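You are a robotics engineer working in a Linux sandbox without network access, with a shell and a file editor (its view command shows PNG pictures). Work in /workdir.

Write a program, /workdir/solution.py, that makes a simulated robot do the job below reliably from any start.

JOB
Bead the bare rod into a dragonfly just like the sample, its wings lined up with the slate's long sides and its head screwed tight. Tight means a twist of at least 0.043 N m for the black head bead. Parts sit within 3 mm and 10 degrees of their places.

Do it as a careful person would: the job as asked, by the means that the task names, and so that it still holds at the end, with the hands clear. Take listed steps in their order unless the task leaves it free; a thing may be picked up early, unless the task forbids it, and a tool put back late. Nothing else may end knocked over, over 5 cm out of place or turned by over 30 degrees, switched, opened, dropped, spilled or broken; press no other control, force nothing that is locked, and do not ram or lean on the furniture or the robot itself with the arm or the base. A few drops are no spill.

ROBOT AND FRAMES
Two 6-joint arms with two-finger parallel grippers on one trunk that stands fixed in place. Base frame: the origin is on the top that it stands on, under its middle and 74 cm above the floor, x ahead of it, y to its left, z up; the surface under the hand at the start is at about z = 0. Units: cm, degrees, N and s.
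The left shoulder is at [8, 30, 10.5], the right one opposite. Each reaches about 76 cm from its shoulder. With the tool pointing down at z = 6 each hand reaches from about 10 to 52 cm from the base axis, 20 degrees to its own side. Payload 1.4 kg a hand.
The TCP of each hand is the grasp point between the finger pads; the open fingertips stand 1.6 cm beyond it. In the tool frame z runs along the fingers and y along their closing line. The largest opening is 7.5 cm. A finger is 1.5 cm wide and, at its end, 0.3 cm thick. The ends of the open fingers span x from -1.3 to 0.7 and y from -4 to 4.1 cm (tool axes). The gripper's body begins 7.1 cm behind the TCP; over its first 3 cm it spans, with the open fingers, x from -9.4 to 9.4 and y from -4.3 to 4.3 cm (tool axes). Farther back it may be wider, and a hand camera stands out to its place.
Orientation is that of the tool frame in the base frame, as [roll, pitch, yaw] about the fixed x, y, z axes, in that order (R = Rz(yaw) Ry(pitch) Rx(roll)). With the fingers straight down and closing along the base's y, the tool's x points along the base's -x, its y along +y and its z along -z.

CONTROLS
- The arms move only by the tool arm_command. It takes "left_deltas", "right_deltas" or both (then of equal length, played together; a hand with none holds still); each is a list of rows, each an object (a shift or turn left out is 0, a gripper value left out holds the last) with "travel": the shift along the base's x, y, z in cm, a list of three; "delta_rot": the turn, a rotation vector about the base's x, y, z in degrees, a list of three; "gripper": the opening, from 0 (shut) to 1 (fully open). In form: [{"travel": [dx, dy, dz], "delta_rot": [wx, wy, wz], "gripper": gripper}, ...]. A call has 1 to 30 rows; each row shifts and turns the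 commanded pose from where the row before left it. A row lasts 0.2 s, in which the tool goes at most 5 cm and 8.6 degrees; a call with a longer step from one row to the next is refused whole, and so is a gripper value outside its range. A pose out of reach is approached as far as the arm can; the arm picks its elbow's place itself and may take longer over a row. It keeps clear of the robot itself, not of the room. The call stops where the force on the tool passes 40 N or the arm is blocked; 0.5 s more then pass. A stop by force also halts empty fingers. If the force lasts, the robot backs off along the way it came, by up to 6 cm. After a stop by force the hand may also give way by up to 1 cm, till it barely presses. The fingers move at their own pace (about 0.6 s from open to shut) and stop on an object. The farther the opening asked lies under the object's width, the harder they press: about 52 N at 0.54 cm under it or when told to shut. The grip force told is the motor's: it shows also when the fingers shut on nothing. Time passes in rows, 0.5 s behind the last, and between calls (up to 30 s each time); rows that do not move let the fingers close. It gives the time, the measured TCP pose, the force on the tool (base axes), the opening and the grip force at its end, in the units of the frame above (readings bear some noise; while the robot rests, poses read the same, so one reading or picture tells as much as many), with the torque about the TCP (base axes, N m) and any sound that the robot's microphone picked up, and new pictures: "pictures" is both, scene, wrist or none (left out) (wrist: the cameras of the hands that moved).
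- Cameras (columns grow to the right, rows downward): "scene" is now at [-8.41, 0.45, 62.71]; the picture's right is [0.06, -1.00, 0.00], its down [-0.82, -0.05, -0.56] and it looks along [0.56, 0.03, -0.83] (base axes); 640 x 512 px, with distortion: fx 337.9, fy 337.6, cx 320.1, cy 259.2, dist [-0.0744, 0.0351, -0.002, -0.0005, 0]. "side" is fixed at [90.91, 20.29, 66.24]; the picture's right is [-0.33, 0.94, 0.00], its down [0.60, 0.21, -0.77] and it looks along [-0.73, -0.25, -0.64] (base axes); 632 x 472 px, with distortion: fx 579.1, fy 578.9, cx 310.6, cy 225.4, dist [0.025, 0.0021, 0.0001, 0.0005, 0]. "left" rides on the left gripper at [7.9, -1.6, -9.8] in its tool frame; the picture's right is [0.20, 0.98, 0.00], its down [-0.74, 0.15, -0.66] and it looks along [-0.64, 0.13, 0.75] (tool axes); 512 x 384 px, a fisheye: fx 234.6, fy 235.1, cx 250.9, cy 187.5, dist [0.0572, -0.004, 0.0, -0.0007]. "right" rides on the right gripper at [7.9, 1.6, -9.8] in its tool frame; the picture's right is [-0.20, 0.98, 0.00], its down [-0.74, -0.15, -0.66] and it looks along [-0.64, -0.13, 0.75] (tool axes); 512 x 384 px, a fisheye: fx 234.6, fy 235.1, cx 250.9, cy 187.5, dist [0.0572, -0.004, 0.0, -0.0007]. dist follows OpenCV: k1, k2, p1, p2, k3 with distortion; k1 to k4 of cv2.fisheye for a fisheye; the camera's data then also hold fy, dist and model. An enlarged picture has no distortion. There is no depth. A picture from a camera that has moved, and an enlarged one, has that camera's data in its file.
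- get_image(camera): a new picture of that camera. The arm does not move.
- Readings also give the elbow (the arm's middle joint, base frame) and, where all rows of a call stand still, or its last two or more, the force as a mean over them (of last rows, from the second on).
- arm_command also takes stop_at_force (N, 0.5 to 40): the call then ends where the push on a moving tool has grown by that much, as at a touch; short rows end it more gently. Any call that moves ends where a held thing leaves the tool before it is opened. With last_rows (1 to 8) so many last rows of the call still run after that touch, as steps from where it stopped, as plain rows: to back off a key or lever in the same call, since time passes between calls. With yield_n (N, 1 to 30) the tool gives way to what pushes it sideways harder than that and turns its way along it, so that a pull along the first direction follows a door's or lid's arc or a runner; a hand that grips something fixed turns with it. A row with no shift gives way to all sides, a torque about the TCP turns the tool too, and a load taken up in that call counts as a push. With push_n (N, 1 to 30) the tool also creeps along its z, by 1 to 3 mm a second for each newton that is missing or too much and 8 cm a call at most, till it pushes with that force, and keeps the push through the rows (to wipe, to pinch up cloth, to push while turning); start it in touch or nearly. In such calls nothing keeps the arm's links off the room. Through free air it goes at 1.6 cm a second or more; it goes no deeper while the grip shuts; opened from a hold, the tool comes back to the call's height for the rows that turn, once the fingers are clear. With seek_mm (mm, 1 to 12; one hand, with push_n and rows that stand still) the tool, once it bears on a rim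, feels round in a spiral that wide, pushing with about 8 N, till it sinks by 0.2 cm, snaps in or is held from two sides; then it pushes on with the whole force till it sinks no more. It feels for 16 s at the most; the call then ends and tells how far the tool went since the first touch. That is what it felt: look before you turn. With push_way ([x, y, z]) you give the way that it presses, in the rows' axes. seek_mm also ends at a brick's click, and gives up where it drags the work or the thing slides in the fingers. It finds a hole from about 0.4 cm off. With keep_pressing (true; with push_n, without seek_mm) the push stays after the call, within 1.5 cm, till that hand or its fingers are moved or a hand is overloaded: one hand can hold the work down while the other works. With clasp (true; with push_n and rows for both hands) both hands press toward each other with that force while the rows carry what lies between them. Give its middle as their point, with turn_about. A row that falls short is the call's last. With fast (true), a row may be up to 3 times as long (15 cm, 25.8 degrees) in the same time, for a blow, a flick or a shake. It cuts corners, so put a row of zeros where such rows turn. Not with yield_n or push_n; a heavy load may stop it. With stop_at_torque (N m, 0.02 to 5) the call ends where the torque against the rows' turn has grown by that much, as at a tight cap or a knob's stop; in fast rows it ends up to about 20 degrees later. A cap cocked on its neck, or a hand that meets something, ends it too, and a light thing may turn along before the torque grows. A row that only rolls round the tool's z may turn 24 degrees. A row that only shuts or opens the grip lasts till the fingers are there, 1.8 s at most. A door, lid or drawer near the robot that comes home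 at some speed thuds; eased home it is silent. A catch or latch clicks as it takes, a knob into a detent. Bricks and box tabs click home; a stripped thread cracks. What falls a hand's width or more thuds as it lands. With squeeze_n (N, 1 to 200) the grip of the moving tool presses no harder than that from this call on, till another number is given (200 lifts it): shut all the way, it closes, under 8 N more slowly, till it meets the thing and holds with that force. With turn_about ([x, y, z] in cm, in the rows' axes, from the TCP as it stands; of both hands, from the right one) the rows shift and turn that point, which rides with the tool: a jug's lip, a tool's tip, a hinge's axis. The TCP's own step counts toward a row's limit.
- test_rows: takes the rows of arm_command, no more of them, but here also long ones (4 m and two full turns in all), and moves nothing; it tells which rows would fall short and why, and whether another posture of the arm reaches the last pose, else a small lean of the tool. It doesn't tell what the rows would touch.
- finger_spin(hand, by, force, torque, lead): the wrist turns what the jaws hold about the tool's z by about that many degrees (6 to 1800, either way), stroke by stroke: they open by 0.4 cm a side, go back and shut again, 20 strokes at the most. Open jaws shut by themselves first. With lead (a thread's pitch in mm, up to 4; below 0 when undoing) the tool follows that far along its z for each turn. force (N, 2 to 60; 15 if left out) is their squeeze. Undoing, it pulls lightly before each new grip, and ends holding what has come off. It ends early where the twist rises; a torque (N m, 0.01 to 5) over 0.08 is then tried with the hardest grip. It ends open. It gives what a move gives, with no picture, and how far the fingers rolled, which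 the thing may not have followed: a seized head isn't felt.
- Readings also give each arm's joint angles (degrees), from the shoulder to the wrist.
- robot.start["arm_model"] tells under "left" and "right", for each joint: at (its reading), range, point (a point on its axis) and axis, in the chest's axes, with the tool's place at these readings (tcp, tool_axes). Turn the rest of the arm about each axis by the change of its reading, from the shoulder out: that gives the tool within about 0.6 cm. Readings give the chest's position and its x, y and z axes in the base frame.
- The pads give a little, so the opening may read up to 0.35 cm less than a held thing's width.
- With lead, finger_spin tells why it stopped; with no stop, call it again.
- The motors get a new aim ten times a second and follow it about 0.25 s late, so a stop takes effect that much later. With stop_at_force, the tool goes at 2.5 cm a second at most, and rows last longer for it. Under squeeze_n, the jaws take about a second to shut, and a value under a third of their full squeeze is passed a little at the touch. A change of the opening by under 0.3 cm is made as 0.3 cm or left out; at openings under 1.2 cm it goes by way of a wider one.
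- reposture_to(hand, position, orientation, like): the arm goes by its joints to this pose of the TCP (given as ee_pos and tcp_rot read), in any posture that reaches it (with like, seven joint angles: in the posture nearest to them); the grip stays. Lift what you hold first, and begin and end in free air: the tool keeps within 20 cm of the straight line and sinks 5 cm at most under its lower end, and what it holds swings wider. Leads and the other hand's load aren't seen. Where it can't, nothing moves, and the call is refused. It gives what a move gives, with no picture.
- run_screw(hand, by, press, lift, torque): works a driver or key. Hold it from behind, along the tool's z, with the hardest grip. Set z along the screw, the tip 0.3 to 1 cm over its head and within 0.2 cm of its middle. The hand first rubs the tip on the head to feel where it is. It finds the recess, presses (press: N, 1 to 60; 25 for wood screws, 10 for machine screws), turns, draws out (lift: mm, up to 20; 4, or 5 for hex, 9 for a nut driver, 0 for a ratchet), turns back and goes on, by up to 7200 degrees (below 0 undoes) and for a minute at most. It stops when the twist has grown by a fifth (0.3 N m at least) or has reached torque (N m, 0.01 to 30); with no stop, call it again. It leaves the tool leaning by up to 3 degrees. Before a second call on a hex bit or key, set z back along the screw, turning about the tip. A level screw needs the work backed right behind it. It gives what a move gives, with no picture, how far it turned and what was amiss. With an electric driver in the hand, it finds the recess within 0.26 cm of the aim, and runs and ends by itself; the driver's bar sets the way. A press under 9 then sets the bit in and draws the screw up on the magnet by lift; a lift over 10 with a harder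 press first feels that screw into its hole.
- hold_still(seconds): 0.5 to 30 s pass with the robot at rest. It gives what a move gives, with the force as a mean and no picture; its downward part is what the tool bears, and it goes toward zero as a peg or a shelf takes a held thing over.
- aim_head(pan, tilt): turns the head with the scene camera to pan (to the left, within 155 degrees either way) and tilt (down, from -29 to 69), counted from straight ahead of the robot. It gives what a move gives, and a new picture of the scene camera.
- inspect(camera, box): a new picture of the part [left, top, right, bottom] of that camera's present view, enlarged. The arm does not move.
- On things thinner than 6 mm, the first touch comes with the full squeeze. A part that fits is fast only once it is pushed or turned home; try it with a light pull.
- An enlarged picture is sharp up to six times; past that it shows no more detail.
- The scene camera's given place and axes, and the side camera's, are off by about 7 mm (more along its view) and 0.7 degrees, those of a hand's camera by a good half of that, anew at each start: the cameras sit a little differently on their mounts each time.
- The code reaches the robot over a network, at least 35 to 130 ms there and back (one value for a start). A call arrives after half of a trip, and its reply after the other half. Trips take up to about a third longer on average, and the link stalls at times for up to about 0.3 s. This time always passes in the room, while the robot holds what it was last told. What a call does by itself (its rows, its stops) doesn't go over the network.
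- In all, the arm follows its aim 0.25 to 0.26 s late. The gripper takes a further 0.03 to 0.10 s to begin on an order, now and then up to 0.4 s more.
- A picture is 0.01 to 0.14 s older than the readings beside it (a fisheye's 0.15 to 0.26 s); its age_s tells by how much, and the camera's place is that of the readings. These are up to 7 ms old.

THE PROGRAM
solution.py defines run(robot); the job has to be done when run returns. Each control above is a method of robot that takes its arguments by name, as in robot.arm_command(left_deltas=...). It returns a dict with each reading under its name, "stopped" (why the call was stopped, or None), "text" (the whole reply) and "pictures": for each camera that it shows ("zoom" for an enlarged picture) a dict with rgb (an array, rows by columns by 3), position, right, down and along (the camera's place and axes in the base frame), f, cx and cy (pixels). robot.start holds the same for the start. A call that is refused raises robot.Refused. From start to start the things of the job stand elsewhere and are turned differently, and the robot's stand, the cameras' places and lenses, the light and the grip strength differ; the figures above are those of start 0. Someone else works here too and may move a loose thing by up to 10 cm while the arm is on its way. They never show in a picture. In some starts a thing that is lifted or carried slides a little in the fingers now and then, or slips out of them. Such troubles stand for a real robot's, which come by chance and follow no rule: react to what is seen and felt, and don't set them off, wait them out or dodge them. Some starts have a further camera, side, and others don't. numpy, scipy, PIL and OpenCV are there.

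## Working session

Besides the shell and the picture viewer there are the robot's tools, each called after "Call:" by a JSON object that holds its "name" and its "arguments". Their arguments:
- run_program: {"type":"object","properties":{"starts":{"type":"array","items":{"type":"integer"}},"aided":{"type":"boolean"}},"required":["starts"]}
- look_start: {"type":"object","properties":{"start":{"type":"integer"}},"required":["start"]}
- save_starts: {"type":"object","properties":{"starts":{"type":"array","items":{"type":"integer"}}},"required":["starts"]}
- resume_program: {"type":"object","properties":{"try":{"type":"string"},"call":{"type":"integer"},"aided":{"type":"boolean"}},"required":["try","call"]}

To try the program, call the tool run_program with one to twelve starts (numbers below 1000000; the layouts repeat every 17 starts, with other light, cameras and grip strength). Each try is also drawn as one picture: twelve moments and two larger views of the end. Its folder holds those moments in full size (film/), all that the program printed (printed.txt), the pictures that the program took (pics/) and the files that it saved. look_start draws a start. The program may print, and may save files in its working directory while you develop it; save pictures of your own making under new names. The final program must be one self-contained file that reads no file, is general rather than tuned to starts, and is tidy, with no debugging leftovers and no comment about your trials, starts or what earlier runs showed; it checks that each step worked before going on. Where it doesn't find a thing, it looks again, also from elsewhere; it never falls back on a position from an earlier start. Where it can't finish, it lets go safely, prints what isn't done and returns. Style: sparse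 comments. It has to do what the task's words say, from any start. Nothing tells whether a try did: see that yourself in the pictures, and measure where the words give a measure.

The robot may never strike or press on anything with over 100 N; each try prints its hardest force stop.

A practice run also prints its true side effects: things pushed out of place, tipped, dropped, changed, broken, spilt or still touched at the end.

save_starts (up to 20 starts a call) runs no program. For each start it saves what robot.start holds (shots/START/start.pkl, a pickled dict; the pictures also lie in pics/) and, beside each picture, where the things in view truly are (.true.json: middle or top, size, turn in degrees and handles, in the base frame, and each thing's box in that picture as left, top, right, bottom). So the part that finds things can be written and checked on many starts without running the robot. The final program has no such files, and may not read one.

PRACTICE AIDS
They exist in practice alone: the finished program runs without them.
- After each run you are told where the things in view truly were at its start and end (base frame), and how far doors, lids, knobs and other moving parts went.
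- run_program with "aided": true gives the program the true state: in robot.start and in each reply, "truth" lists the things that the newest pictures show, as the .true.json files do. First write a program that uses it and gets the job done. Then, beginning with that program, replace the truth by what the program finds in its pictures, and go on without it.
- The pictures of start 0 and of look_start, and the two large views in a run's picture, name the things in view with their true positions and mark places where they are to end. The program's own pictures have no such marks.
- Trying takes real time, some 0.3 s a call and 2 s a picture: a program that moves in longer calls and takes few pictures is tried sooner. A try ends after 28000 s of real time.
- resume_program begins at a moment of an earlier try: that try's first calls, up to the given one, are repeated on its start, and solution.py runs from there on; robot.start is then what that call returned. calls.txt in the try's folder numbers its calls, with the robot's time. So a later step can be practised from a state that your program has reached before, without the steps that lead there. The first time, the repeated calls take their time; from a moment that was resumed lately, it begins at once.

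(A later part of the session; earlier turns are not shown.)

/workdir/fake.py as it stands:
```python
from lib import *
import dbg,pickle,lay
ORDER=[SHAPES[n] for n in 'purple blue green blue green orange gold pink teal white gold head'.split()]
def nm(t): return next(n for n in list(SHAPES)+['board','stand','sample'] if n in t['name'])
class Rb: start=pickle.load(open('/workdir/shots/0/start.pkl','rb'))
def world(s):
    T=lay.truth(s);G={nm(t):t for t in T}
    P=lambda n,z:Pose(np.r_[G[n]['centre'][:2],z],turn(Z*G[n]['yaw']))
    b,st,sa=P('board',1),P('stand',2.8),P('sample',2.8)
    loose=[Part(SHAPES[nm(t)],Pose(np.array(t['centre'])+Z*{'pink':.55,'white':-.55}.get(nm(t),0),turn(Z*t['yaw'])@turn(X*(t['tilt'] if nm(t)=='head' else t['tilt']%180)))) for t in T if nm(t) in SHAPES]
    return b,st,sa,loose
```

```bash
cd /workdir && cat src/c_arm.py src/f_bench.py
```

```text
# ---------------------------------------------------------------- one arm

FULL_OPENING = 7.5
CORNER = np.array([0.7, 0, 1.6])  # the fingertips' lowest edge when the tool leans forward
FINGER_OUTLINE = np.array([[-0.7, 0, 0], [0, 0, 0], [0, 0.11, 0], [0, 0.16, 0.06], [0, 0.24, 0.07], [0, 0.31, 0.02],
                           [0, 0.36, -0.12]])
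STICTION = np.array([0.42, 1.3, 0.72, 0.9, 0.72, 0.7])  # how far a joint's command has to lead it
ROCKING = np.outer(np.repeat(np.linspace(1.4, 0.8, 9) * (-1) ** np.arange(9), 2), STICTION * [1, -1, 1, 1, 1, 1])
ERROR_SPREADS = np.array([1, 1, 1.2, 2, 2, 2, 1.2, 0.9, 0.5])


class Setback(Exception):
    """A step didn't work; it takes a fresh look before going on."""


class Arm:
    def __init__(self, robot, name):
        self.robot, self.name, self.side = robot, name, 1 if name == 'left' else -1
        start = robot.start
        chest = Pose(np.array(start['chest position']), np.array(start['chest axes']).T)
        self.chain = self.nominal = Chain(start['arm_model'][name], chest)
        self.sightings, self.errors = [], np.zeros(9)
        self.read(start)
        self.aim, self.aim_doubt = self.q.copy(), np.full(6, 0.3)  # where the last command would rest, friction apart
        self.lens = View(start['pictures'][name])
        self.mount = self.told.inverse() @ self.lens.pose
        self.load = None  # the part in the jaws, posed in the tool's frame
        self.rod_offset = np.zeros(3)  # from where the head camera saw the rod to where this hand sees it
        self.watching = False

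    def read(self, reply):
        def value(key):
            return np.array(reply[f'{self.name}_{key}'])

        self.told = Pose(value('ee_pos'), Rotation.from_euler('xyz', value('tcp_rot'), degrees=True).as_matrix())
        self.q = value('joint angles')[Chain.USED]
        self.width = float(value('width'))

    @property
    def tool(self):
        return self.chain.pose(self.q) @ self.nominal.pose(self.q).inverse() @ self.told

    def solve(self, poses, seed=None):
        return self.chain.solve(poses, seed)

    def nearest(self, goal, point=CORNER, seed=None):
        """The posture for the goal; where a joint's end is in the way, the point gets there with the tool turned a little."""
        for _ in range(4):
            (seed,), (ok,) = self.solve([goal], seed)
            if ok:
                break
            R = self.chain.pose(seed).R
            goal = Pose(goal.out(point) - R @ point, R)
        return seed

    def slack(self, q):
        return np.minimum(q - self.chain.low, self.chain.high - q).min(-1)

    def bearing_of(self, point):
        return bearing(point - self.chain.base)

    def distance_of(self, point):
        return norm((point - self.chain.base)[..., :2], axis=-1)

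    def learn(self, seen, known, spots=(5 * Z, -5 * Z), depth_weight=1.0):
        """Fits the arm's errors to all that its camera has seen of things whose poses are known."""
        self.sightings += [(self.q, self.tool.into(seen.out(spot)), known.out(spot), [depth_weight]) for spot in spots]
        q, local, places, weights = map(np.array, zip(*self.sightings))
        sights = unit(local - self.mount.p)

        def misfit(errors):
            p, R, _, _ = self.nominal.adjusted(errors).forward(q)
            misses = np.einsum('nij,ni->nj', R, places - p) - local
            misses -= sights * np.sum(misses * sights, 1, keepdims=True) * (1 - weights)
            return np.r_[misses.ravel() / 0.25, errors / ERROR_SPREADS]

        self.errors = least_squares(misfit, self.errors, loss='soft_l1', f_scale=1.5).x
        self.chain = self.nominal.adjusted(self.errors)

    def play(self, postures, opening=None, **options):
        """Commands the postures, one to a row."""
        postures = np.array(postures)
        for first in range(0, len(postures), 30):
            part = postures[first:first + 30]
            p, R, _, _ = self.nominal.forward(np.vstack([self.aim, part]))
            turns = turn_of(R[1:] @ R[:-1].transpose(0, 2, 1))
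            rows = [{'travel': a.tolist(), 'delta_rot': b.tolist()} for a, b in zip(np.diff(p, axis=0), turns)]
            if opening is not None:
                rows[0]['gripper'] = float(np.clip(opening / FULL_OPENING, 0, 1))
            reply = self.robot.arm_command(**{f'{self.name}_deltas': rows}, **options)
            self.read(reply)
            stopped = reply['stopped'] or 'out of reach' * ('out of reach' in reply['text'])
            self.aim_doubt += 1 if stopped else 0.005 + (0.01 * norm(part[-1] - self.aim)) ** 2
            self.aim = self.q.copy() if stopped else part[-1]
            if stopped:
                raise Setback(f'the {self.name} arm was held up: {stopped}')

    def follow(self, path, speed=3.5, opening=None):
        """Goes through the postures at speed (cm a row), leading each joint by its friction."""
        path = np.vstack([self.q, path])
        fine = np.vstack([np.linspace(a, b, 12, endpoint=False) for a, b in zip(path, path[1:])] + [path[-1:]])
        p, R, _, _ = self.chain.forward(fine)
        turns = norm(turn_of(R[1:] @ R[:-1].transpose(0, 2, 1)), axis=1)
        clock = np.r_[0, np.cumsum(np.maximum(norm(np.diff(p, axis=0), axis=1) / speed, turns / 5) + 1e-6)]
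        count = int(np.ceil(clock[-1])) + 2
        pace = np.minimum(1, np.minimum(np.arange(count) + 1, count - np.arange(count)) / 3)
        ticks = np.cumsum(pace) / pace.sum() * clock[-1]
        rows = np.stack([np.interp(ticks, clock, column) for column in fine.T], 1)
        way = np.clip(np.diff(np.vstack([self.q, rows]), axis=0) / pace[:, None] * pace.sum() / 0.4, -1, 1)
        led = rows + way * STICTION
        self.play(self.short_steps([*led, led[-1], led[-1], rows[-1]]), opening)
        self.correct_aim(0.5, np.abs(way[-1]) == 1)

    def correct_aim(self, scatter, moved=True):
        """Commands are relative, so where the joints come to rest shows how the true aim differs."""
        gain = moved * self.aim_doubt / (self.aim_doubt + scatter ** 2)
        self.aim = self.aim + gain * np.clip(self.q - self.aim, -3, 3)
        self.aim_doubt *= 1 - gain

    def short_steps(self, postures):
        p, R, _, _ = self.nominal.forward(np.vstack([self.aim, postures]))
        sizes = np.maximum(norm(np.diff(p, axis=0), axis=1) / 4.7,
                           norm(turn_of(R[1:] @ R[:-1].transpose(0, 2, 1)), axis=1) / 8.2)
        return np.vstack([np.linspace(a, b, int(size) + 2)[1:] for a, b, size in zip([self.aim, *postures], postures, sizes)])

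    def glide(self, goal, speed=1.5):
        """Goes in a straight line, as far as the arm reaches."""
        start = self.tool
        twist = turn_of(goal.R @ start.R.T)
        shares = np.linspace(0, 1, int(norm(goal.p - start.p) / 2 + norm(twist) / 8) + 2)[1:]
        path, _ = self.solve([Pose(start.p + s * (goal.p - start.p), turn(s * twist) @ start.R) for s in shares], self.q)
        self.follow(path, speed)

    def settle(self, goal, across, height, tries, point=CORNER):
        """Rocks the joints about their goal, less and less, so that friction can't hold them off it."""
        q = self.nearest(goal, point, self.q)
        for _ in range(tries):
            miss = goal.out(point) - self.tool.out(point)
            if norm(miss[:2]) < across and abs(miss[2]) < height and np.abs(q - self.q).max() < 2:
                break
            lag = np.outer(np.clip(0.85 - np.arange(len(ROCKING)) / 7, 0, 1), self.q - q)
            self.play(self.short_steps([*(q + lag + ROCKING), q]))
            self.correct_aim(0.2)

    def shoulder_sweep(self, point):
        """How a point of the tool shifts for one degree of the shoulder."""
        _, _, joints, axes = self.chain.forward(self.q)
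        return np.radians(np.cross(axes[0, 1], self.tool.out(point) - joints[0, 1]))

    def rise(self, point=CORNER):
        """How a point of the tool shifts while the shoulder lifts it by 1 cm."""
        sweep = self.shoulder_sweep(point)
        return sweep / sweep[2]

    def raised(self, pose, height, point=CORNER):
        """The pose from which the shoulder alone lowers the point by that height into the given one."""
        _, _, joints, axes = self.chain.forward(self.q)
        return pose.turned(turn(axes[0, 1] * height / self.shoulder_sweep(point)[2]), joints[0, 1])

    def sink(self, depth, boost=0):
        """Lowers the hand by the shoulder alone, which keeps it from straying sideways."""
        change = np.eye(6)[1] * -depth / self.shoulder_sweep(CORNER)[2]
        led = self.q + change + np.sign(change) * STICTION * (1 + boost)
        self.play(self.short_steps([led, led, led, self.q + change]))

    def sink_to(self, height):
        """Brings the fingertips to that height without rocking them."""
        boost = -0.15
        for attempt in range(6):
            depth = self.tool.out(CORNER)[2] - height
            if abs(depth) < 0.12 + 0.02 * attempt or boost > 0.4:
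                break
            self.sink(depth, boost)
            boost += 0.15 * np.sign((self.tool.out(CORNER)[2] - height) * depth)

    def press_down(self, force):
        self.play([self.aim] * 12, push_n=force, push_way=[0, 0, -1], keep_pressing=True)
        self.aim_doubt += 4

    def grip(self, opening, squeeze=200):
        self.play([self.aim] * 2, opening, squeeze_n=squeeze)

    def back_off(self):
        """Takes a load straight up, and empty fingers back off what they were at."""
        if not self.load and 0.6 < self.width < 3:
            self.grip(self.width + 1.6)
        self.glide(self.tool.shifted(3 * Z if self.load else 1.5 * Z - 3 * self.tool.R[:, 2]))

    def look(self, point, zoom=6):
        self.lens.pose = self.tool @ self.mount
        return enlarge(self.robot, self.name, self.lens, point, np.array([512, 512]) / zoom)

    def cover(self, middle, camera):
        """Tells which points, given from the middle of a thing in the jaws, the fingers hide from the camera."""
        tool, half = self.tool, self.width / 2
        eye = tool.into(camera)

        def hidden(offsets):
            points = middle + offsets @ tool.R
            covered = (offsets[:, 2] > 0.3) & (norm(offsets, axis=1) < 1.4) & (half < 1.25)  # between closed fingers the top is in deep shade
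            for y in (-half - 0.4, -half, half, half + 0.4):
                share = (y - points[:, 1]) / (eye[1] - points[:, 1] + 1e-9)
                x, _, z = (points + share[:, None] * (eye - points) - CORNER).T
                covered |= (share > 0) & (x < 0.1) & (z < 0.1) & (x > 1.1 * z - 1.3)
            return covered

        return hidden

    def calibrate(self):
        """Finds the camera's place on the hand from the two fingertips."""
        tips, found = [CORNER + side * self.width / 2 * Y for side in (-1, 1)], []
        for tip in tips:
            view = self.look(self.tool.out(tip))
            view.pose = self.mount
            found.append((view, find_fingertip(view, tip)))
        if any(pixel is None for _, pixel in found):
            return False

        def moved(x):
            return Pose(self.mount.p + x[:3], turn(x[3:]) @ self.mount.R)

        def misfit(x):
            for view, _ in found:
                view.pose = moved(x)
            return np.concatenate([view.pixels(tip) - pixel for tip, (view, pixel) in zip(tips, found)] + [x / 0.4])

        x = least_squares(misfit, np.zeros(6)).x
        if norm(x[:3]) > 2.3 or norm(x[3:]) > 2.5:
            return False
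        self.mount = moved(x)
        return True


def enlarge(robot, camera, lens, point, size):
    size = np.minimum(size, lens.size)
    middle = np.clip(lens.pixels(point), size / 2, lens.size - size / 2)
    box = np.r_[middle - size / 2, middle + size / 2].round().astype(int).tolist()
    return View(robot.inspect(camera=camera, box=box)['pictures']['zoom'], lens.pose)


def find_fingertip(view, tip):
    """The pixel where the pad's edge meets the end of the dark finger."""
    side = np.sign(tip[1])
    corners = view.pixels(tip + FINGER_OUTLINE * [1, side, 1])
    value, origin = view.hsv[..., 2] * 70, view.pixels(tip)
    gx, gy = cv2.Sobel(value, -1, 1, 0) / 8, cv2.Sobel(value, -1, 0, 1) / 8
    grid = np.dstack(np.meshgrid(*[np.arange(-180, 181)] * 2))
    votes = []
    for a, b in zip(corners, corners[1:]):
        normal = side * unit(b - a)[::-1] * [1, -1]
        rise = strength(np.maximum(gx * normal[0] + gy * normal[1], 0)).astype(np.float32)
        votes += [sample(rise, grid + pixel) for pixel in np.linspace(a, b, int(norm(b - a) ** 0.6) + 2)[1:-1]]
    votes = np.mean(votes, 0)
    return origin + grid.reshape(-1, 2)[votes.argmax()] if votes.max() > 0.3 else None
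# ---------------------------------------------------------------- both arms at the table


def full_name(shape):
    return 'black head bead' if shape is HEAD else f'{shape.name} {"wings" if shape.blades else "bead"}'


class Bench:
    """Knows where things are, and moves the arms among them."""

    def __init__(self, robot):
        self.robot, self.rng = robot, np.random.default_rng(0)
        self.arms = [Arm(robot, 'left'), Arm(robot, 'right')]
        self.lens = self.board = self.stand = self.sample = None
        self.order, self.done, self.parts, self.pegs = [], 0, [], []
        self.readings = []  # of the sample
        self.tried = None  # the place in the order of the last part that was brought to the rod
        self.turned, self.tight = 0, False  # of the head
        self.whim = 0  # how much chance goes into choices, so that what failed is tried in another way

    def other(self, arm):
        return self.arms[arm is self.arms[0]]

    def tip(self, arm):
        return self.stand.p + Z * ROD_LENGTH + arm.rod_offset

    def stack(self, arm=None):
        """All the parts in their places on the rod, as that hand or the head camera sees it."""
        return stacked(self.stand.shifted(arm.rod_offset if arm else 0), self.order)

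    def floors(self):
        return [TABLE, Part(BOARD, self.board)]

    def stands(self):
        """Both slates with their rods, and what is on them."""
        things = stacked(self.sample, self.order or self.readings[0][0])
        things += self.stack()[:self.done]
        for slate in (self.stand, self.sample):
            things += [Part(SLATE, slate), Part(rod_shape(ROD_LENGTH), slate.shifted(Z * ROD_LENGTH))]
        return things

    def things(self, but=None):
        return FIXTURES + self.stands() + self.pegs + [part for part in self.parts if part is not but]

    def travel(self, arm, goal, opening=None, make_way=True):
        other, things = self.other(arm), self.floors() + self.things()

        def room_at(q):
            return clearance(arm, q, max(arm.width, opening or 0), things, arm.load, (other, other.q))

        blocked = make_way and clearance(arm, goal, arm.width, [], arm.load, (other, other.q))[0] < 2.5
        for margin in () if blocked else (3, 2) if make_way else (3, 2, 1):
            path = find_path(arm, goal, room_at, margin, self.rng)
            if path is not None:
                arm.watching, arm.rod_offset = False, np.zeros(3)
                arm.follow(path, 2.5 if arm.load else 3.5, opening=opening)
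                return
        if not make_way:
            raise Setback(f'the {arm.name} arm has no free way')
        self.park(other)
        self.travel(arm, goal, opening, make_way=False)

    def park(self, arm):
        goal = arm.chain.solve([Pose(arm.chain.base + [16, 3 * arm.side, 18], attitude(10 * arm.side, 50))])[0][0]
        if self.stand is None:
            arm.follow([goal])
        elif np.abs(goal - arm.q).max() > 4:
            self.travel(arm, goal, make_way=False)

    def park_both(self):
        for arm in sorted(self.arms, key=lambda a: -a.tool.p[2]):
            self.park(arm)

    def survey(self):
        """Finds everything anew with the head camera."""
        self.park_both()
        for pan, tilt in ((0, 56), (14, 52), (-14, 60)):
            lens = View(self.robot.aim_head(pan=pan, tilt=tilt)['pictures']['scene'])
            view = mosaic(self.robot, lens, 31)
            board = find_board(view)
            slates = find_slates(view, board) if board else []
            if len(slates) == 2:
                break
        else:
            raise Setback('the board with its two slates was not found')
        lens.pose = view.pose
        self.lens, self.board, (self.stand, self.sample) = lens, board, slates
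        if not self.order:
            self.readings.append(read_stack(view, self.sample))
        self.parts = find_parts(view, board, self.stands(), SHAPES.values())
        self.pegs = find_pegs(view, board, self.parts)

    def look_at_stand(self):
        """An enlarged picture of the stand, whose pose is found anew in it."""
        self.park_both()
        middle = self.stand.p + Z * ROD_LENGTH / 2
        view = enlarge(self.robot, 'scene', self.lens, middle, np.array([25, 21]) * self.lens.scale_at(middle))
        pose, score = fit_slate(view, search(view, SLATE, self.stand, 2, count=1)[0])
        if score < 0.25:
            raise Setback('the stand is not where it was')
        self.stand = pose
        return view

    def move_to_see(self, point, skip=0):
        """Brings a hand's camera to a free place that faces the point, and gives that arm."""
        options = []
        for arm in self.arms:
            ways = [(arm.bearing_of(point) + swing, tilt, distance)
                    for swing in (0, -25, 25) for tilt in (15, 25, 5) for distance in (22, 28)]
            poses = [Pose(point, attitude(way, tilt)) @ Pose(distance * unit([0.2, 0, -1]), np.eye(3)) for way, tilt, distance in ways]
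            q, ok = arm.solve([pose.shifted(-pose.R @ arm.mount.p) for pose in poses])
            ok &= clearance(arm, q, FULL_OPENING, self.floors() + self.things()) > 2.5
            options += [(k + abs(arm.distance_of(point) - 45), arm, q[k]) for k in np.flatnonzero(ok)]
        if len(options) <= skip:
            return None
        _, arm, goal = sorted(options, key=lambda option: option[0])[skip]
        self.travel(arm, goal, FULL_OPENING)
        return arm

    def search_by_hand(self, shape):
        """Looks where the head camera doesn't see: behind the stands first, then all over the table."""
        spots = [slate.p * [1, 1, 0] + k * unit((slate.p - self.lens.pose.p) * [1, 1, 0])
                 for k in (13, 7) for slate in (self.sample, self.stand)]
        spots += [np.array([x, y, 0.]) for x in (30, 48, 66, 14) for y in (-36, -18, 0, 18, 36)]
        for spot in spots:
            arm = self.move_to_see(spot)
            if arm:
                found = find_parts(arm.look(spot, 2), self.board, self.stands(), rivals(shape))
                found = [part for part in found if part.shape is shape and part.score > 0.55
                         and distance_to(self.things(), part.pose.p) > 0.3]
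                if found:
                    self.parts.append(Part(shape, found[0].pose, surveyed=False))
                    return
        raise Setback(f'no {full_name(shape)} was found')
```

```bash
cd /workdir && cat src/h_thread.py src/i_finish.py
```

```text
# ---------------------------------------------------------------- threading


def clutter(bench, arm, poses):
    """From 0 to 1 for each pose of the tool: how nearly the sample stands behind the rod for its camera."""
    sights = unit(np.array([bench.stand.p - pose.out(arm.mount.p) for pose in poses]) * [1, 1, 0])
    apart = bench.sample.p - bench.stand.p
    return np.interp(np.abs(np.cross(sights, apart)[:, 2]), [2.5, 4, 8], [1, 0.2, 0]) * (sights @ apart > 0)


def watch(bench, arm, way=None, other=None):
    """Brings the arm's camera level with the rod's tip, looking about that way."""
    tip = bench.stand.p + Z * ROD_LENGTH
    way = arm.bearing_of(tip) + 14 * arm.side if way is None else way
    poses = [Pose(tip - distance * heading(azimuth) + 2.5 * Z, attitude(azimuth, tilt))
             for azimuth in way + arm.side * (np.array([0, -10, 10, -20, 20, -30, -45]) - 14 * bench.whim)
             for tilt in (45, 52, 37, 60, 70) for distance in (14, 17, 12)]
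    q, ok = arm.solve(poses)
    room = np.where(ok, clearance(arm, q, FULL_OPENING, bench.floors() + bench.things()), -9)
    if room.max() < 1.5:
        raise Setback(f'the {arm.name} hand has no place to watch the rod from')
    merits = np.minimum(room, 3) - 9 * (room < 1.5) - clutter(bench, arm, poses) - np.arange(len(poses)) / 100
    if other:
        merits += np.minimum(clearance(arm, q, FULL_OPENING, [], None, other), 4.5) / 4
    best = merits.argmax()
    if norm(arm.tool.p - poses[best].p) > 1.5 or not arm.watching:
        bench.travel(arm, q[best], FULL_OPENING)
        arm.watching = True


def free_rod(bench):
    return rod_shape(np.clip(ROD_LENGTH - sum(shape.height for shape in bench.order[:bench.done]), THREAD_LENGTH, 3.5))


def find_tip(bench, arm):
    """Where little of the rod is bare, the top bead leads to it."""
    rod, tip = free_rod(bench), bench.tip(arm)
    shape, guess, depth_spread = rod, Pose(tip, np.eye(3)), 0.3
    if rod.height < 3:
        beads = [part for part in bench.stack(arm)[:bench.done] if not part.shape.blades]
        bead = max(beads[-2:], key=lambda part: part.shape.radius)
        shape, guess, depth_spread = bead.shape, bead.pose, 0.7
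    seen, score = locate(arm.look(tip - Z, 3), shape, guess, 3, depth_spread, 4)
    if score > 0.45 and shape is rod:
        ray = unit(arm.lens.pose.into(seen.p))
        arm.learn(seen, guess.shifted(-arm.rod_offset), depth_weight=0)
        camera = arm.tool @ arm.mount
        seen.p = camera.out(ray * norm(guess.p - camera.p))
    if score > 0.3:
        arm.rod_offset += seen.p - guess.p
    return score > 0.3


def mouth_of(load):
    return load.pose.out([0, 0, -load.shape.height / 2])


def over_rod(bench, arm, yaw, gap):
    """The tool's pose that holds the load upright, turned to yaw, that far over the tip."""
    return Pose(bench.tip(arm) + Z * (gap + arm.load.shape.height / 2), turn(Z * yaw)) @ arm.load.pose.inverse()


def choose_yaw(bench, arm):
    """How to turn the load over the rod, and the posture for it; None where the arm can't."""
    shape, yaws = arm.load.shape, np.arange(0, 360, 2.)
    poses = [over_rod(bench, arm, yaw, gap) for gap in (0.8, 3) for yaw in yaws]
    q, ok = arm.chain.solve(poses, tolerance=0.9)
    (low, high), ok = q.reshape(2, -1, 6), ok[:len(yaws)]
    swings = wrap(np.array([bearing(pose.R[:, 2]) for pose in poses[:len(yaws)]]) - arm.bearing_of(bench.stand.p))
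    costs = np.abs(swings - 12 * (1 if shape is HEAD else arm.side)) / 10 + 2 * clutter(bench, arm, poses[:len(yaws)])
    if shape.blades:
        costs += np.abs(wrap(yaws - bearing(bench.stand.R[:, 0]), 180))
    room = clearance(arm, high, 4, bench.things())
    best = (costs + 20 * np.maximum(0, 2 - room) + 3 * np.maximum(0, 2 - arm.slack(low)) + 1000 * ~ok).argmin()
    if not ok[best] or room[best] < 0.8:
        return None
    return yaws[best], arm.nearest(poses[len(yaws) + best], mouth_of(arm.load))


def look_at_tip(bench, seer, shape):
    return seer.look(bench.tip(seer) + 0.5 * Z, 4 if shape.blades else 5 if seer.load else 6)


def see_load(arm, seer, view, shift=0):
    """The arm's load in the seer's view, or None."""
    shape, guess = arm.load.shape, (arm.tool @ arm.load.pose).shifted(seer.rod_offset - arm.rod_offset + shift)
    spreads = (0.5, 0.15, 3) if seer is arm else (1.4, 1.2, (3, 8, 3)) if shape.blades else (1.4, 0.15, 5)
    seen, score = locate(view, shape.whole, guess, *spreads, arm.cover(arm.load.pose.p, view.pose.p))
    return Part(shape, seen) if score > 0.22 else None


def measure_gap(bench, arm):
    """From the rod's tip to the mouth of the load, as both hands' cameras see it; None where they don't."""
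    rod, load, axes, offsets = free_rod(bench), arm.load, [], []
    for seer in (arm, bench.other(arm)):
        view = look_at_tip(bench, seer, load.shape)
        tip, score = locate(view, rod, Pose(bench.tip(seer), np.eye(3)), min(1, rod.height / 1.5), 0.3, 4)
        if score < 0.25:
            return None
        shift = (tip.p - bench.tip(seer)) * (seer is not arm)
        seen = None if seer is arm and load.shape.blades else see_load(arm, seer, view, shift)
        if seer is arm and not (seen and abs(arm.tool.into(seen.pose.p)[1]) < 0.2):
            seen = Part(load.shape, arm.tool @ load.pose)
        if not seen:
            return None
        seer.rod_offset += shift
        sight = tip.p - view.pose.p
        across = unit(np.cross(sight, Z))
        for axis in [across] if seer is arm else [across, unit(np.cross(across, sight))]:
            axes.append(axis)
            offsets.append(axis @ unit(mouth_of(seen) - view.pose.p) * norm(sight))
    gap = np.linalg.solve(axes, offsets)
    note_lean(arm, seen.pose, tip.R[:, 2] if rod.height > 1.5 else Z, sight)
    arm.rod_offset += arm.tool.out(mouth_of(load)) - gap - bench.tip(arm)
    return gap


def note_lean(arm, seen, upright, sight):
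    """Where the load is seen to have turned about the jaws' line, its pose in the hand follows."""
    believed, sight = (arm.tool @ arm.load.pose).R[:, 2], unit(sight)
    share = sight @ arm.tool.R[:, 1]
    lean = sight @ (turn_of(turn_between(upright, seen.R[:, 2])) - turn_of(turn_between(Z, believed)))
    if abs(lean) > 5 and abs(share) > 0.5:
        arm.load.pose = arm.load.pose.turned(turn(Y * 0.7 * lean / share), arm.load.pose.p)


def slide_on(bench, arm, gap):
    """Lowers the load over the tip, and tells whether the other hand sees it well down."""
    watcher = bench.other(arm)
    depth, enough = (0.3, -0.05) if arm.load.shape is HEAD else (0.8, 0.45)
    for boost in (0, 0.2):
        arm.sink(gap + depth, boost)
        seen = see_load(arm, watcher, look_at_tip(bench, watcher, arm.load.shape))
        gap = (mouth_of(seen) - bench.tip(watcher) if seen else arm.tool.out(mouth_of(arm.load)) - bench.tip(arm))[2]
        if gap < -enough:
            return True
    arm.sink(gap - 1)
    return False


def thread(bench, arm, yaw, posture):
    """Sets the load on the rod's tip."""
    watcher = bench.other(arm)
    way = bearing(arm.chain.pose(posture).R[:, 2]) + (72 if arm.load.shape.blades else 58) * arm.side
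    if clearance(arm, posture, arm.width, [], arm.load, (watcher, watcher.q))[0] < 3:
        watch(bench, watcher, way, (arm, posture))
    bench.travel(arm, posture)
    watch(bench, watcher, way, (arm, posture))
    if np.abs(arm.q - posture).max() > 5:
        bench.travel(arm, posture, make_way=False)
    gap, blind = None, 0
    for attempt in range(14):
        if gap is None:
            look_at_load(arm)
            blind += 1
            if blind > 5 or not find_tip(bench, watcher):
                break
            find_tip(bench, arm)
            arm.glide(over_rod(bench, arm, yaw, 1.2))
        gap = measure_gap(bench, arm)
        if gap is None:
            yaw += 3 * blind * (-1) ** blind
            continue
        mouth = mouth_of(arm.load)
        slant = arm.rise(mouth)
        if norm((gap - slant * (gap[2] + 0.15))[:2]) > 0.12 + 0.008 * attempt or gap[2] > 1:
            arm.settle(arm.raised(over_rod(bench, arm, yaw, -0.15), 0.75, mouth), 0.09, 0.25, 4, mouth)
        elif slide_on(bench, arm, gap[2]):
            return
        else:
            gap = None
    raise Setback(f'the {full_name(arm.load.shape)} could not be lined up with the rod')


def shows_threaded(bench, arm):
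    part = bench.stack(arm)[bench.done]
    view = arm.look(part.pose.p, 4 if part.shape.blades else 5)
    if part.shape.blades:
        part.pose, _ = wing_direction(view, part.shape, part.pose)
    seen, score = locate(view, part.shape.whole, part.pose, 1.2, 0.5, 3)
    return score > (0.25 if part.shape.blades else 0.4) and abs(seen.p[2] - part.pose.p[2] - 0.4 * (part.shape is HEAD)) < 0.6


def is_threaded(bench, arm):
    """Whether the next part is seen in its place on the rod, by that hand or else by the other."""
    for seer in (arm, bench.other(arm)):
        if not seer.watching:
            watch(bench, seer)
        if shows_threaded(bench, seer):
            return True
    return False
# ---------------------------------------------------------------- lining the wings up

COMB_RADIUS = 3.3


def wing_errors(bench):
    """For each pair of wings on the rod, its angle to the slate's long sides."""
    view, errors = bench.look_at_stand(), {}
    for part in bench.stack()[:bench.done]:
        if part.shape.blades:
            pose, fit = wing_direction(view, part.shape, part.pose, np.arange(-90, 90.))
            if fit < 0.2:
                raise Setback(f'the {full_name(part.shape)} are not to be seen on the rod')
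            errors[part.shape] = wrap(bearing(bench.stand.R.T @ pose.R[:, 0]), 180)
    return errors


def astride(hub, azimuth, tilt, back=0):
    """The tool's pose with its fingers on both sides of the near blade."""
    height = hub.shape.blades[0].points[:, 2].mean() - 0.2
    return aimed(hub.pose.p - (COMB_RADIUS + back) * heading(azimuth) + Z * (height + 0.3 * back), azimuth, tilt, CORNER)


def comb(bench, shape, error, bias):
    """Leads the near blade round between the open fingers, and closes them until it has no play."""
    hub, plans = next(part for part in bench.stack() if part.shape is shape), []
    things = [part for part in bench.things() if norm((part.pose.p - hub.pose.p)[:2]) > 1]
    for arm in bench.arms:
        for line in bearing(hub.pose.R[:, 0]) + bias + np.array([0, 180]):
            for tilt in (55, 62):
                azimuths = line + np.linspace(error - np.clip(error, -15, 15), 0, 8)
                q, ok = arm.solve([astride(hub, azimuths[0], tilt, 4.5), *(astride(hub, a, tilt) for a in azimuths)])
                room = min(3, clearance(arm, q, FULL_OPENING, things).min()) if ok.all() else -9
                plans.append((room + min(arm.slack(q).min(), 40) / 100, arm, tilt, azimuths, q[0]))
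    room, arm, tilt, azimuths, posture = max(plans, key=lambda plan: plan[0])
    if room < 1:
        raise Setback(f'the {full_name(shape)} are out of reach')
    bench.travel(arm, posture, FULL_OPENING)
    for back in (4.5, 0):
        if not find_tip(bench, arm):
            raise Setback('the rod is not where it was')
        if back:
            arm.follow(arm.solve([astride(hub, a, tilt).shifted(arm.rod_offset) for a in azimuths], arm.q)[0], 1)
    arm.settle(astride(hub, azimuths[-1], tilt).shifted(arm.rod_offset), 0.08, 0.3, 3)
    for opening in (3, 1.5, 0.45, 3):
        arm.grip(opening, 4)
    arm.glide(astride(hub, azimuths[-1], tilt, 6).shifted(arm.rod_offset), 1)


def line_up_wings(bench):
    biases = {}
    for attempt in range(8):
        errors = wing_errors(bench)
        astray = [shape for shape in errors if abs(errors[shape]) > 4.5 + 0.4 * attempt]
        if not astray:
            return
        shape = astray[0]
        biases[shape] = np.clip(biases[shape] - 0.6 * errors[shape], -8, 8) if shape in biases else 0
        comb(bench, shape, errors[shape], biases[shape])
    raise Setback('the wings could not be lined up')


# ---------------------------------------------------------------- screwing the head on

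THREAD_TURNS = 6
RUNNING_SQUEEZE, TIGHTENING_SQUEEZE = 3, 12  # the pads slip on the head at about 0.0085 N m for each newton


def widest_stroke(bench, arm, other_posture):
    """The tilt and the falling azimuths of the longest clockwise stroke that the hand has room for."""
    middle, other = bench.stack()[-1].pose.p + Z * THREAD_LENGTH, (bench.other(arm), other_posture)
    azimuths, strokes = arm.bearing_of(middle) + np.arange(50, -51, -5), []
    things = [part for part in bench.things() if norm((part.pose.p - middle)[:2]) > 1]
    for tilt in (35, 40, 45, 50):
        q, ok = arm.solve([aimed(middle, azimuth, tilt) for azimuth in azimuths])
        ok &= (arm.slack(q) > 2) & (clearance(arm, q, 4, things, None, other) > 2)
        strokes += [(tilt, azimuths[run]) for run in np.split(np.arange(len(ok)), np.flatnonzero(np.diff(ok)) + 1) if ok[run[0]]]
    return max(strokes, key=lambda stroke: len(stroke[1]) - stroke[0] / 4, default=(0, []))


class Screwing:
    """One hand that turns the head stroke by stroke, by circling it."""

    def __init__(self, bench, arm):
        self.bench, self.arm = bench, arm
        self.tilt, self.azimuths = widest_stroke(bench, arm, bench.other(arm).q)
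        if len(self.azimuths) < 5:
            raise Setback(f'the {arm.name} hand has no room to turn the head')
        self.marks, self.middles = np.linspace(self.azimuths[-1], self.azimuths[0], 4), []
        middle = bench.stack(arm)[-1].pose.p + Z * THREAD_LENGTH / 2
        bench.travel(arm, arm.nearest(aimed(middle + 2.5 * Z - heading(self.marks[0]), self.marks[0], self.tilt)), 4)
        middle = self.find_head(middle, 2.5).p
        for mark in self.marks:
            arm.glide(aimed(middle + 0.2 * Z, mark, self.tilt))
            head = self.find_head(middle, 1)
            middle = head.p
            self.middles.append(middle)
        self.phase, self.lead = bearing(head.R[:, 0]), np.zeros(3)
        self.middles = np.array(self.middles)  # the readings put the head at another place for each azimuth

    def find_head(self, middle, reach):
        view = self.arm.look(middle, 3 if reach > 1 else 6)
        hidden = self.arm.cover(self.arm.tool.into(middle), view.pose.p)
        seen, score = locate(view, HEAD, Pose(middle, np.eye(3)), reach, 0.5 * reach, 3, None if reach > 1 else hidden)
        if score < 0.35:
            raise Setback('the head is not on the rod')
        return seen

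    def circle(self, azimuths, point, lead=0):
        middles = np.stack([np.interp(azimuths, self.marks, column) for column in self.middles.T], 1)
        points = np.linspace(point, point + lead, len(azimuths))
        path, _ = self.arm.solve([aimed(m, a, self.tilt, p) for m, a, p in zip(middles, azimuths, points)], self.arm.q)
        self.arm.follow(path)

    def stroke(self, squeeze, span):
        """Turns the fingers by up to span, and brings them back open. Tells whether the head's dots have moved."""
        arm = self.arm
        miss = arm.tool.into(self.middles[-1]) - GRIP_POINT
        self.lead = np.clip(self.lead - 0.6 * miss, -0.5, 0.5)
        if np.any(np.abs(miss) > [0.25, 0.15, 0.25]):
            arm.settle(aimed(self.middles[-1], self.azimuths[0], self.tilt), 0.17, 0.2, 2, GRIP_POINT)
        point, start = arm.tool.into(self.middles[-1]) * [1, 0, 1], bearing(arm.tool.R[:, 2])
        arm.grip(0, squeeze)
        if arm.width < 1.5:
            raise Setback('the fingers missed the head')
        self.circle(self.azimuths[1:span // 5 + 1], point)
        turned = wrap(start - bearing(arm.tool.R[:, 2]))
        self.bench.turned += turned
        arm.grip(3.6, SQUEEZE)
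        self.circle(np.linspace(self.azimuths[0] - turned, self.azimuths[0], 12)[1:], GRIP_POINT, self.lead)
        head, phase = self.find_head(self.middles[-1], 1), self.phase
        self.middles += head.p - self.middles[-1]
        self.phase = bearing(head.R[:, 0])
        return abs(wrap(self.phase - phase, 360 / BELT_DOTS)) > 1.8


def start_thread(bench, arm):
    """Gives the head its first turn before the fingers let go of it."""
    middle = arm.tool.out(arm.load.pose.p)
    path, ok = arm.solve([arm.tool.turned(turn(-Z * a), middle) for a in range(5, 41, 5)], arm.q)
    other = bench.other(arm)
    ok &= clearance(arm, path, 4, stacked(bench.sample, bench.order) + FIXTURES, None, (other, other.q)) > 1.5
    if ok[0]:
        arm.follow(path[np.logical_and.accumulate(ok)])


def plan_hold(bench, arm):
    """The pose in which the shut fingers press on the slate, with the most room left for the other hand."""
    spots = [bench.stand.out([x, y, 0]) for x in (-3.3, -1.7, 0, 1.7, 3.3) for y in (-2.5, 0, 2.5) if np.hypot(x, y) > 2.4]
    turns = [attitude(arm.bearing_of(bench.stand.p) + swing, tilt, roll)
             for swing in range(-45, 46, 15) for tilt in (40, 48, 56) for roll in (0, 45, 90, -45, -90)]
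    poses = [Pose(spot - R @ CORNER, R) for spot in spots for R in turns]
    q, ok = arm.solve(poses)
    middles, radii = body(arm, q, 0)
    lever = norm(middles[0] - poses[0].out(CORNER), axis=1)
    around = bench.floors() + [part for part in bench.things() if part.pose is not bench.stand]
    room = np.where(ok, ((distance_to(around, middles) - radii) / np.interp(lever, [1, 20], [0.7, 1.3])).min(1), -9)
    chosen = [k for k in np.argsort(-room)[:60] if room[k] > 1]
    spans = [len(widest_stroke(bench, bench.other(arm), q[k])[1]) for k in chosen]
    merits = [min(span, 12) / 4 + min(room[k], 2.5) - norm(poses[k].out(CORNER) - bench.stand.p) / 3 for k, span in zip(chosen, spans)]
    return (max(merits), poses[chosen[np.argmax(merits)]]) if chosen else (0, None)


def hold_slate(bench, arm, pose):
    back = 3.5 * Z - 2 * pose.R[:, 2] * [1, 1, 0]
    bench.travel(arm, arm.nearest(pose.shifted(back)), 4)
    foot = bench.stack()[0]
    seen, score = locate(arm.look(foot.pose.p, 3), foot.shape, foot.pose, 2.5, 1.2, 4)
    if score < 0.3:
        raise Setback('the stand is not where it was')
    arm.grip(0)
    arm.glide(pose.shifted(seen.p - foot.pose.p + 1.5 * Z))
    arm.glide(pose.shifted(seen.p - foot.pose.p + 0.2 * Z), 0.7)
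    arm.press_down(8)


def screw_tight(bench):
    """Runs the head down lightly. It is tight once the pads slip on it under twice the twist that is asked for."""
    bench.look_at_stand()
    (merit, pose), holder = max(((plan_hold(bench, arm), arm) for arm in bench.arms),
                                key=lambda plan: plan[0][0] + plan[1].distance_of(bench.stand.p) / 20)
    if pose is None:
        raise Setback('no hand has room to hold the slate')
    hold_slate(bench, holder, pose)
    screwing, still = Screwing(bench, bench.other(holder)), 0
    limit = max(bench.turned + 360 * 3, 360 * 2 * THREAD_TURNS)
    while not bench.tight:
        if bench.turned > limit:
            raise Setback('the head does not come tight')
        if still < (2 if bench.turned > 360 * (THREAD_TURNS - 1) else 4):
            still = 0 if screwing.stroke(RUNNING_SQUEEZE, 90) else still + 1
        else:
            bench.tight, still = not any(screwing.stroke(TIGHTENING_SQUEEZE, span) for span in (40, 25)), still - 1
    for arm in (screwing.arm, holder):
        arm.glide(hover_over(arm, arm.tool))
```

```bash
cd /workdir && cat exp/trace.py && cat exp/drag.py && (time OMP_NUM_THREADS=1 timeout 500 python sim.py 0 3 13) 2>&1 | tail -20
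```

```text
import sys,os,pickle,time,functools
sys.path.insert(0,'/workdir')
import dbg
from PIL import Image
os.makedirs('dbg',exist_ok=True)
_n=[0];_T=[0,0];_log=open('log.txt','w',buffering=1);_truth={};_B=[None]
def log(*a): print(f'{_T[0]:.0f}#{_T[1]}',*a,file=_log)
def _fmt(x):
    if isinstance(x,Arm):return x.name[0].upper()
    if isinstance(x,Shape):return x.name
    if isinstance(x,Pose):return f'{x.p}z{x.R[:,2]}x{bearing(x.R[:,0]):.0f}'
    if isinstance(x,Part):return f'{x.shape.name}{_fmt(x.pose)}s{x.score:.2f}'
    if isinstance(x,Grasp):return f'G({x.cost:.1f} {x.arm.name[0]} {x.part.shape.name} az{bearing(x.pose.R[:,1])-90:.0f} t{np.degrees(np.arctan2(-x.pose.R[2,0],-x.pose.R[2,2])):.0f} sl{90-angle(x.pose.R[:,1],Z):.0f} w{x.opening:.1f})'
    if isinstance(x,Slide):return f'D({x.cost:.1f} {x.arm.name[0]} {_fmt(x.pose)} {x.shift})'
    if isinstance(x,(Bench,View)):return ''
    if isinstance(x,dict):return _fmt(list(x.items()))
    if isinstance(x,float):return f'{x:.2f}'
    if isinstance(x,(tuple,list)):return ' '.join(map(_fmt,x))
    return str(x)
def _trace(name,after=None):
    f=globals().get(name)
    if not f:return
    def g(*a,**k):
        try:r=f(*a,**k)
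        except Setback as e: log(name,_fmt(a),'!!',e);raise
        log(name,_fmt(a),'->',_fmt(r),after(*a) if after else '');return r
    globals()[name]=g
def _pic(name):
    f=globals()[name]
    def g(view,shape,guess,*a):
        pose,score=f(view,shape,guess,*a)
        if getattr(view,'call',None):
            _n[0]+=1;hidden=a[3] if len(a)>3 else None;gp=getattr(guess,'p',guess)
            im=dbg.draw(view,[view.pixels(outline(view,shape,pose,hidden)[0]),view.pixels(gp)],f'#{view.call} {sys._getframe(1).f_code.co_name} {shape.name} {score:.2f} d{norm(pose.p-view.pose.p):.1f}\n{pose.p-gp} {pose.R[:,2]}',flip=view.pose.R[2,1]>0,size=400)
            Image.fromarray(im).save(f'dbg/{view.call:04d}_{_n[0]:03d}_{shape.name}.jpg',quality=88)
            pickle.dump((name,view.call,(view.pose.p,view.pose.R),shape.name+'*'*(bool(shape.blades) and shape.whole is shape),shape.height,(gp,getattr(guess,'R',None)),a[:3],getattr(hidden,'args',None),(pose.p,pose.R),score,sys._getframe(1).f_code.co_name),open('fits.pkl','ab'))
        return pose,score
    globals()[name]=g
_pic('locate');_pic('identify')
_enl=enlarge
def enlarge(*a):
    v=_enl(*a);v.call=_T[1]
    if sys._getframe(1).f_code.co_name!='mosaic':pickle.dump((cv2.imencode('.jpg',(v.rgb[...,::-1]*255+.5).astype(np.uint8),[1,95,cv2.IMWRITE_JPEG_SAMPLING_FACTOR,cv2.IMWRITE_JPEG_SAMPLING_FACTOR_444])[1],v.f,v.centre,v.pose.p,v.pose.R,_truth.get('t')),open(f'dbg/raw{v.call}.pkl','wb'))
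    return v
_cov=Arm.cover
def _cover(self,m,c):
    h=_cov(self,m,c);h.args=(self.tool.p,self.tool.R,self.width,m,c);return h
Arm.cover=_cover
def _true(*names): return 'TRUE '+' | '.join(f"{t['name'].split()[0]} {t['centre']} y{t['yaw']} t{t['tilt']}" for t in _truth.get('t',[]) if any(n in t['name'] for n in names)) if _truth else ''
for _f in 'choose_grasp set_down touch_down slide_on'.split():_trace(_f)
_trace('examine',lambda a,p:_true(p.shape.name))
_trace('close_in',lambda a,s,t,w:f'corner {a.tool.out(CORNER)} miss {a.tool.out(CORNER)-w.out(CORNER)-t.p} err {a.errors.round(1)}')
_trace('look_at_load',lambda a:f'{_fmt(a.load)} w{a.width}')
_trace('find_tip',lambda b,a:a.rod_offset)
_trace('measure_gap',lambda b,a:f'ax{(a.tool@a.load.pose).R[:2,2]} '+_true(a.load.shape.name,'stand'))
_trace('shows_threaded',lambda b,a:_true(b.order[b.done].name,'stand','wing'))
def _save(bench):
    class P(pickle.Pickler):
        def persistent_id(s,o):
            if isinstance(o,_Robot):return 'robot'
            if isinstance(o,np.ndarray) and o.size>1e5:return 'None'
            if isinstance(o,type) and globals().get(o.__name__) is o and o.__name__ in('Bench','Arm','Pose','Part','Chain','View','Shape'):return o.__name__
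            if isinstance(o,Shape) and SHAPES.get(o.name) is o:return 'SHAPES["%s"]'%o.name
            if o is PIN or o is POST:return o.name.upper()
    P(open(f'ck_{_T[1]}.pkl','wb')).dump(bench);log('SAVED',bench.done)
def _load(f,robot):
    class U(pickle.Unpickler):
        def persistent_load(s,i):return eval(i,globals(),{'robot':robot})
    _B[0]=U(open(f,'rb')).load();_T[1]=int(f.split('_')[-1][:-4]);return _B[0]
_trace('add_part',lambda b:_save(b))
_trace('slide_closer',lambda b,d:_true(d.part.shape.name))
_rd=Arm.read
def _read(s,r):_rd(s,r);s.force=np.array(r[s.name+'_wrist_force'])
Arm.read=_read
def _meth(cls,name,after):
    f=getattr(cls,name)
    def g(self,*a,**k):
        r=f(self,*a,**k);log(name,_fmt(a),'->',_fmt(r),after(self));return r
    setattr(cls,name,g)
_meth(Screwing,'stroke',lambda s:f'{s.middles[-1]} ph{s.phase%(360/22):.1f} T{s.bench.turned:.0f} f{s.bench.other(s.arm).force} '+_true('head','stand','wing'))
_trace('get_acquainted',lambda b:str([(''.join(s.name[:2] for s in o),round(f,2)) for o,f in b.readings])+str([a.errors for a in b.arms]))
_sk=Arm.sink
def _sink(s,d,b=0):
    z=s.tool.out(CORNER)[2];_sk(s,d,b);log('sink',s.name[0],f'{d:.2f} b{b:.2f} got {z-s.tool.out(CORNER)[2]:.2f} r{s.distance_of(s.tool.p):.0f}',sys._getframe(1).f_code.co_name)
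Arm.sink=_sink
_trace('comb');_trace('hold_slate',lambda b,a,p:f'{b.stand.into(a.tool.out(CORNER))} {a.force}');_trace('wing_errors',lambda b:_fmt(b.stand)+_true('wing','stand'))
_trace('screw_tight',lambda b:_save(b))
_pl=Arm.play;_P=[0]
def _play(self,P,*a,**k):
    _P[0]=np.array(P);a0=self.aim.copy()
    try:return _pl(self,P,*a,**k)
    finally:print(f'{_T[0]:.0f}#{_T[1]}',self.name[0],'/'.join(sys._getframe(i).f_code.co_name for i in(3,2,1)),'q',self.q,'q-aim',(self.q-self.aim).round(1),'c',self.tool.out(CORNER),'w',self.width,'f',self.force.round(),'dm',(self.told.p-self.nominal.pose(self.q).p).round(2),file=_mv)
_mv=open('moves.txt','w',buffering=1);np.set_printoptions(linewidth=200)
Arm.play=_play
_mo=mosaic
def mosaic(*a):
    v=_mo(*a);pickle.dump((cv2.imencode('.jpg',(v.rgb[...,::-1]*255+.5).astype(np.uint8),[1,95,cv2.IMWRITE_JPEG_SAMPLING_FACTOR,cv2.IMWRITE_JPEG_SAMPLING_FACTOR_444])[1],v.f,v.centre,v.pose.p,v.pose.R,_truth.get('t')),open(f'dbg/raw{_T[1]}.pkl','wb'));return v
_sv=Bench.survey
def _survey(self):
    _B[0]=self;_sv(self);log('survey',_fmt(self.board),_fmt(self.stand),[s.name[:2] for s in self.order],' '.join(f'{p.shape.name}{p.pose.p.round(1)}t{angle(p.pose.R[:,2],Z):.0f}s{p.score:.1f}' for p in self.parts))
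Bench.survey=_survey
class _Robot:
    def __init__(s,r):s.r=r;s.start=r.start;s.Refused=r.Refused
    def __getattr__(s,n):
        def f(**k):
            r=getattr(s.r,n)(**k);_T[1]+=1;_T[0]=r.get('time_s',_T[0])
            if r.get('truth') and r.get('pictures'):_truth['t']=r['truth']
            for l in r['text'].split('\n'):
                if 'leant' in l or 'slid' in l or 'slip' in l or 'touch' in l:log('TEXT',l[:150])
            if 'heard:' in r['text']:log('HEARD',r['text'].partition('heard:')[2].partition('\n')[0][:80])
            if 'out of reach' in r['text']:log('REACH',[l for l in r['text'].split('\n') if 'reach' in l],[r.get(h+'_joint angles') for h in('left','right')],_P[0].round().tolist())
            if r.get('stopped'):log('STOP',r['stopped'][:120],[(r.get(h+'_joint angles'),r.get(h+'_elbow'),r.get(h+'_wrist_force')) for h in('left','right')],_P[0].round().tolist()[:14])
            return r
        return f
_run=run
def run(robot):
    _run(_Robot(robot));log('end');print('time',_T,'done',_B[0].done)
_fo=Arm.follow
def _snap(arm):
    point=np.array([-.3,-np.sign(arm.tool.R[2,1])*4.35,.6])
    v=arm.look(arm.tool.out(point),3);Image.fromarray((v.rgb*255).astype(np.uint8)).save(f'dbg/{v.call:04d}_000.jpg')
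    log('press',arm.tool.out(point),arm.force,arm.width,_true('gold'))
def _p(arm,path,speed=3.5,opening=None):
    if speed==.5:_snap(arm)
    _fo(arm,path,speed,opening)
    if speed==.5:_snap(arm)
Arm.follow=_p
def work(bench):
    free_hands(bench);bench.survey()
    if not bench.order:get_acquainted(bench)
    gather(bench)
    pick(bench,choose_grasp(bench,max(bench.parts,key=lambda p:p.pose.p[0]*(p.shape.name=='gold'))))
def succeeds(b,s):
    import traceback
    try:s(b)
    except Exception as e:print(traceback.format_exc(limit=-3)[-500:])
    return True
Setback: 'V' object has no attribute 'scale_at'.
Setback: 'V' object has no attribute 'scale_at'.
Setback: 'V' object has no attribute 'scale_at'.
Setback: 'V' object has no attribute 'scale_at'.
Not done: the rod lacks the pink wings, teal bead, white wings, gold bead, black head bead.
layout 3 on 7 picks 8 sim 237 cpu 15 [] l70 r68 r67 l67 r68 l67 l68
Setback: 'V' object has no attribute 'scale_at'.
Setback: 'V' object has no attribute 'scale_at'.
Setback: 'V' object has no attribute 'scale_at'.
Setback: 'V' object has no attribute 'scale_at'.
Setback: 'V' object has no attribute 'scale_at'.
Setback: 'V' object has no attribute 'scale_at'.
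Setback: 'V' object has no attribute 'scale_at'.
Setback: 'V' object has no attribute 'scale_at'.
Not done: the rod lacks the pink wings, teal bead, white wings, gold bead, black head bead.
layout 13 on 7 picks 9 sim 289 cpu 15 [] r68 r68 r69 r68 l68 l68 r68

real	0m43.424s
user	0m42.770s
sys	0m0.312s
```

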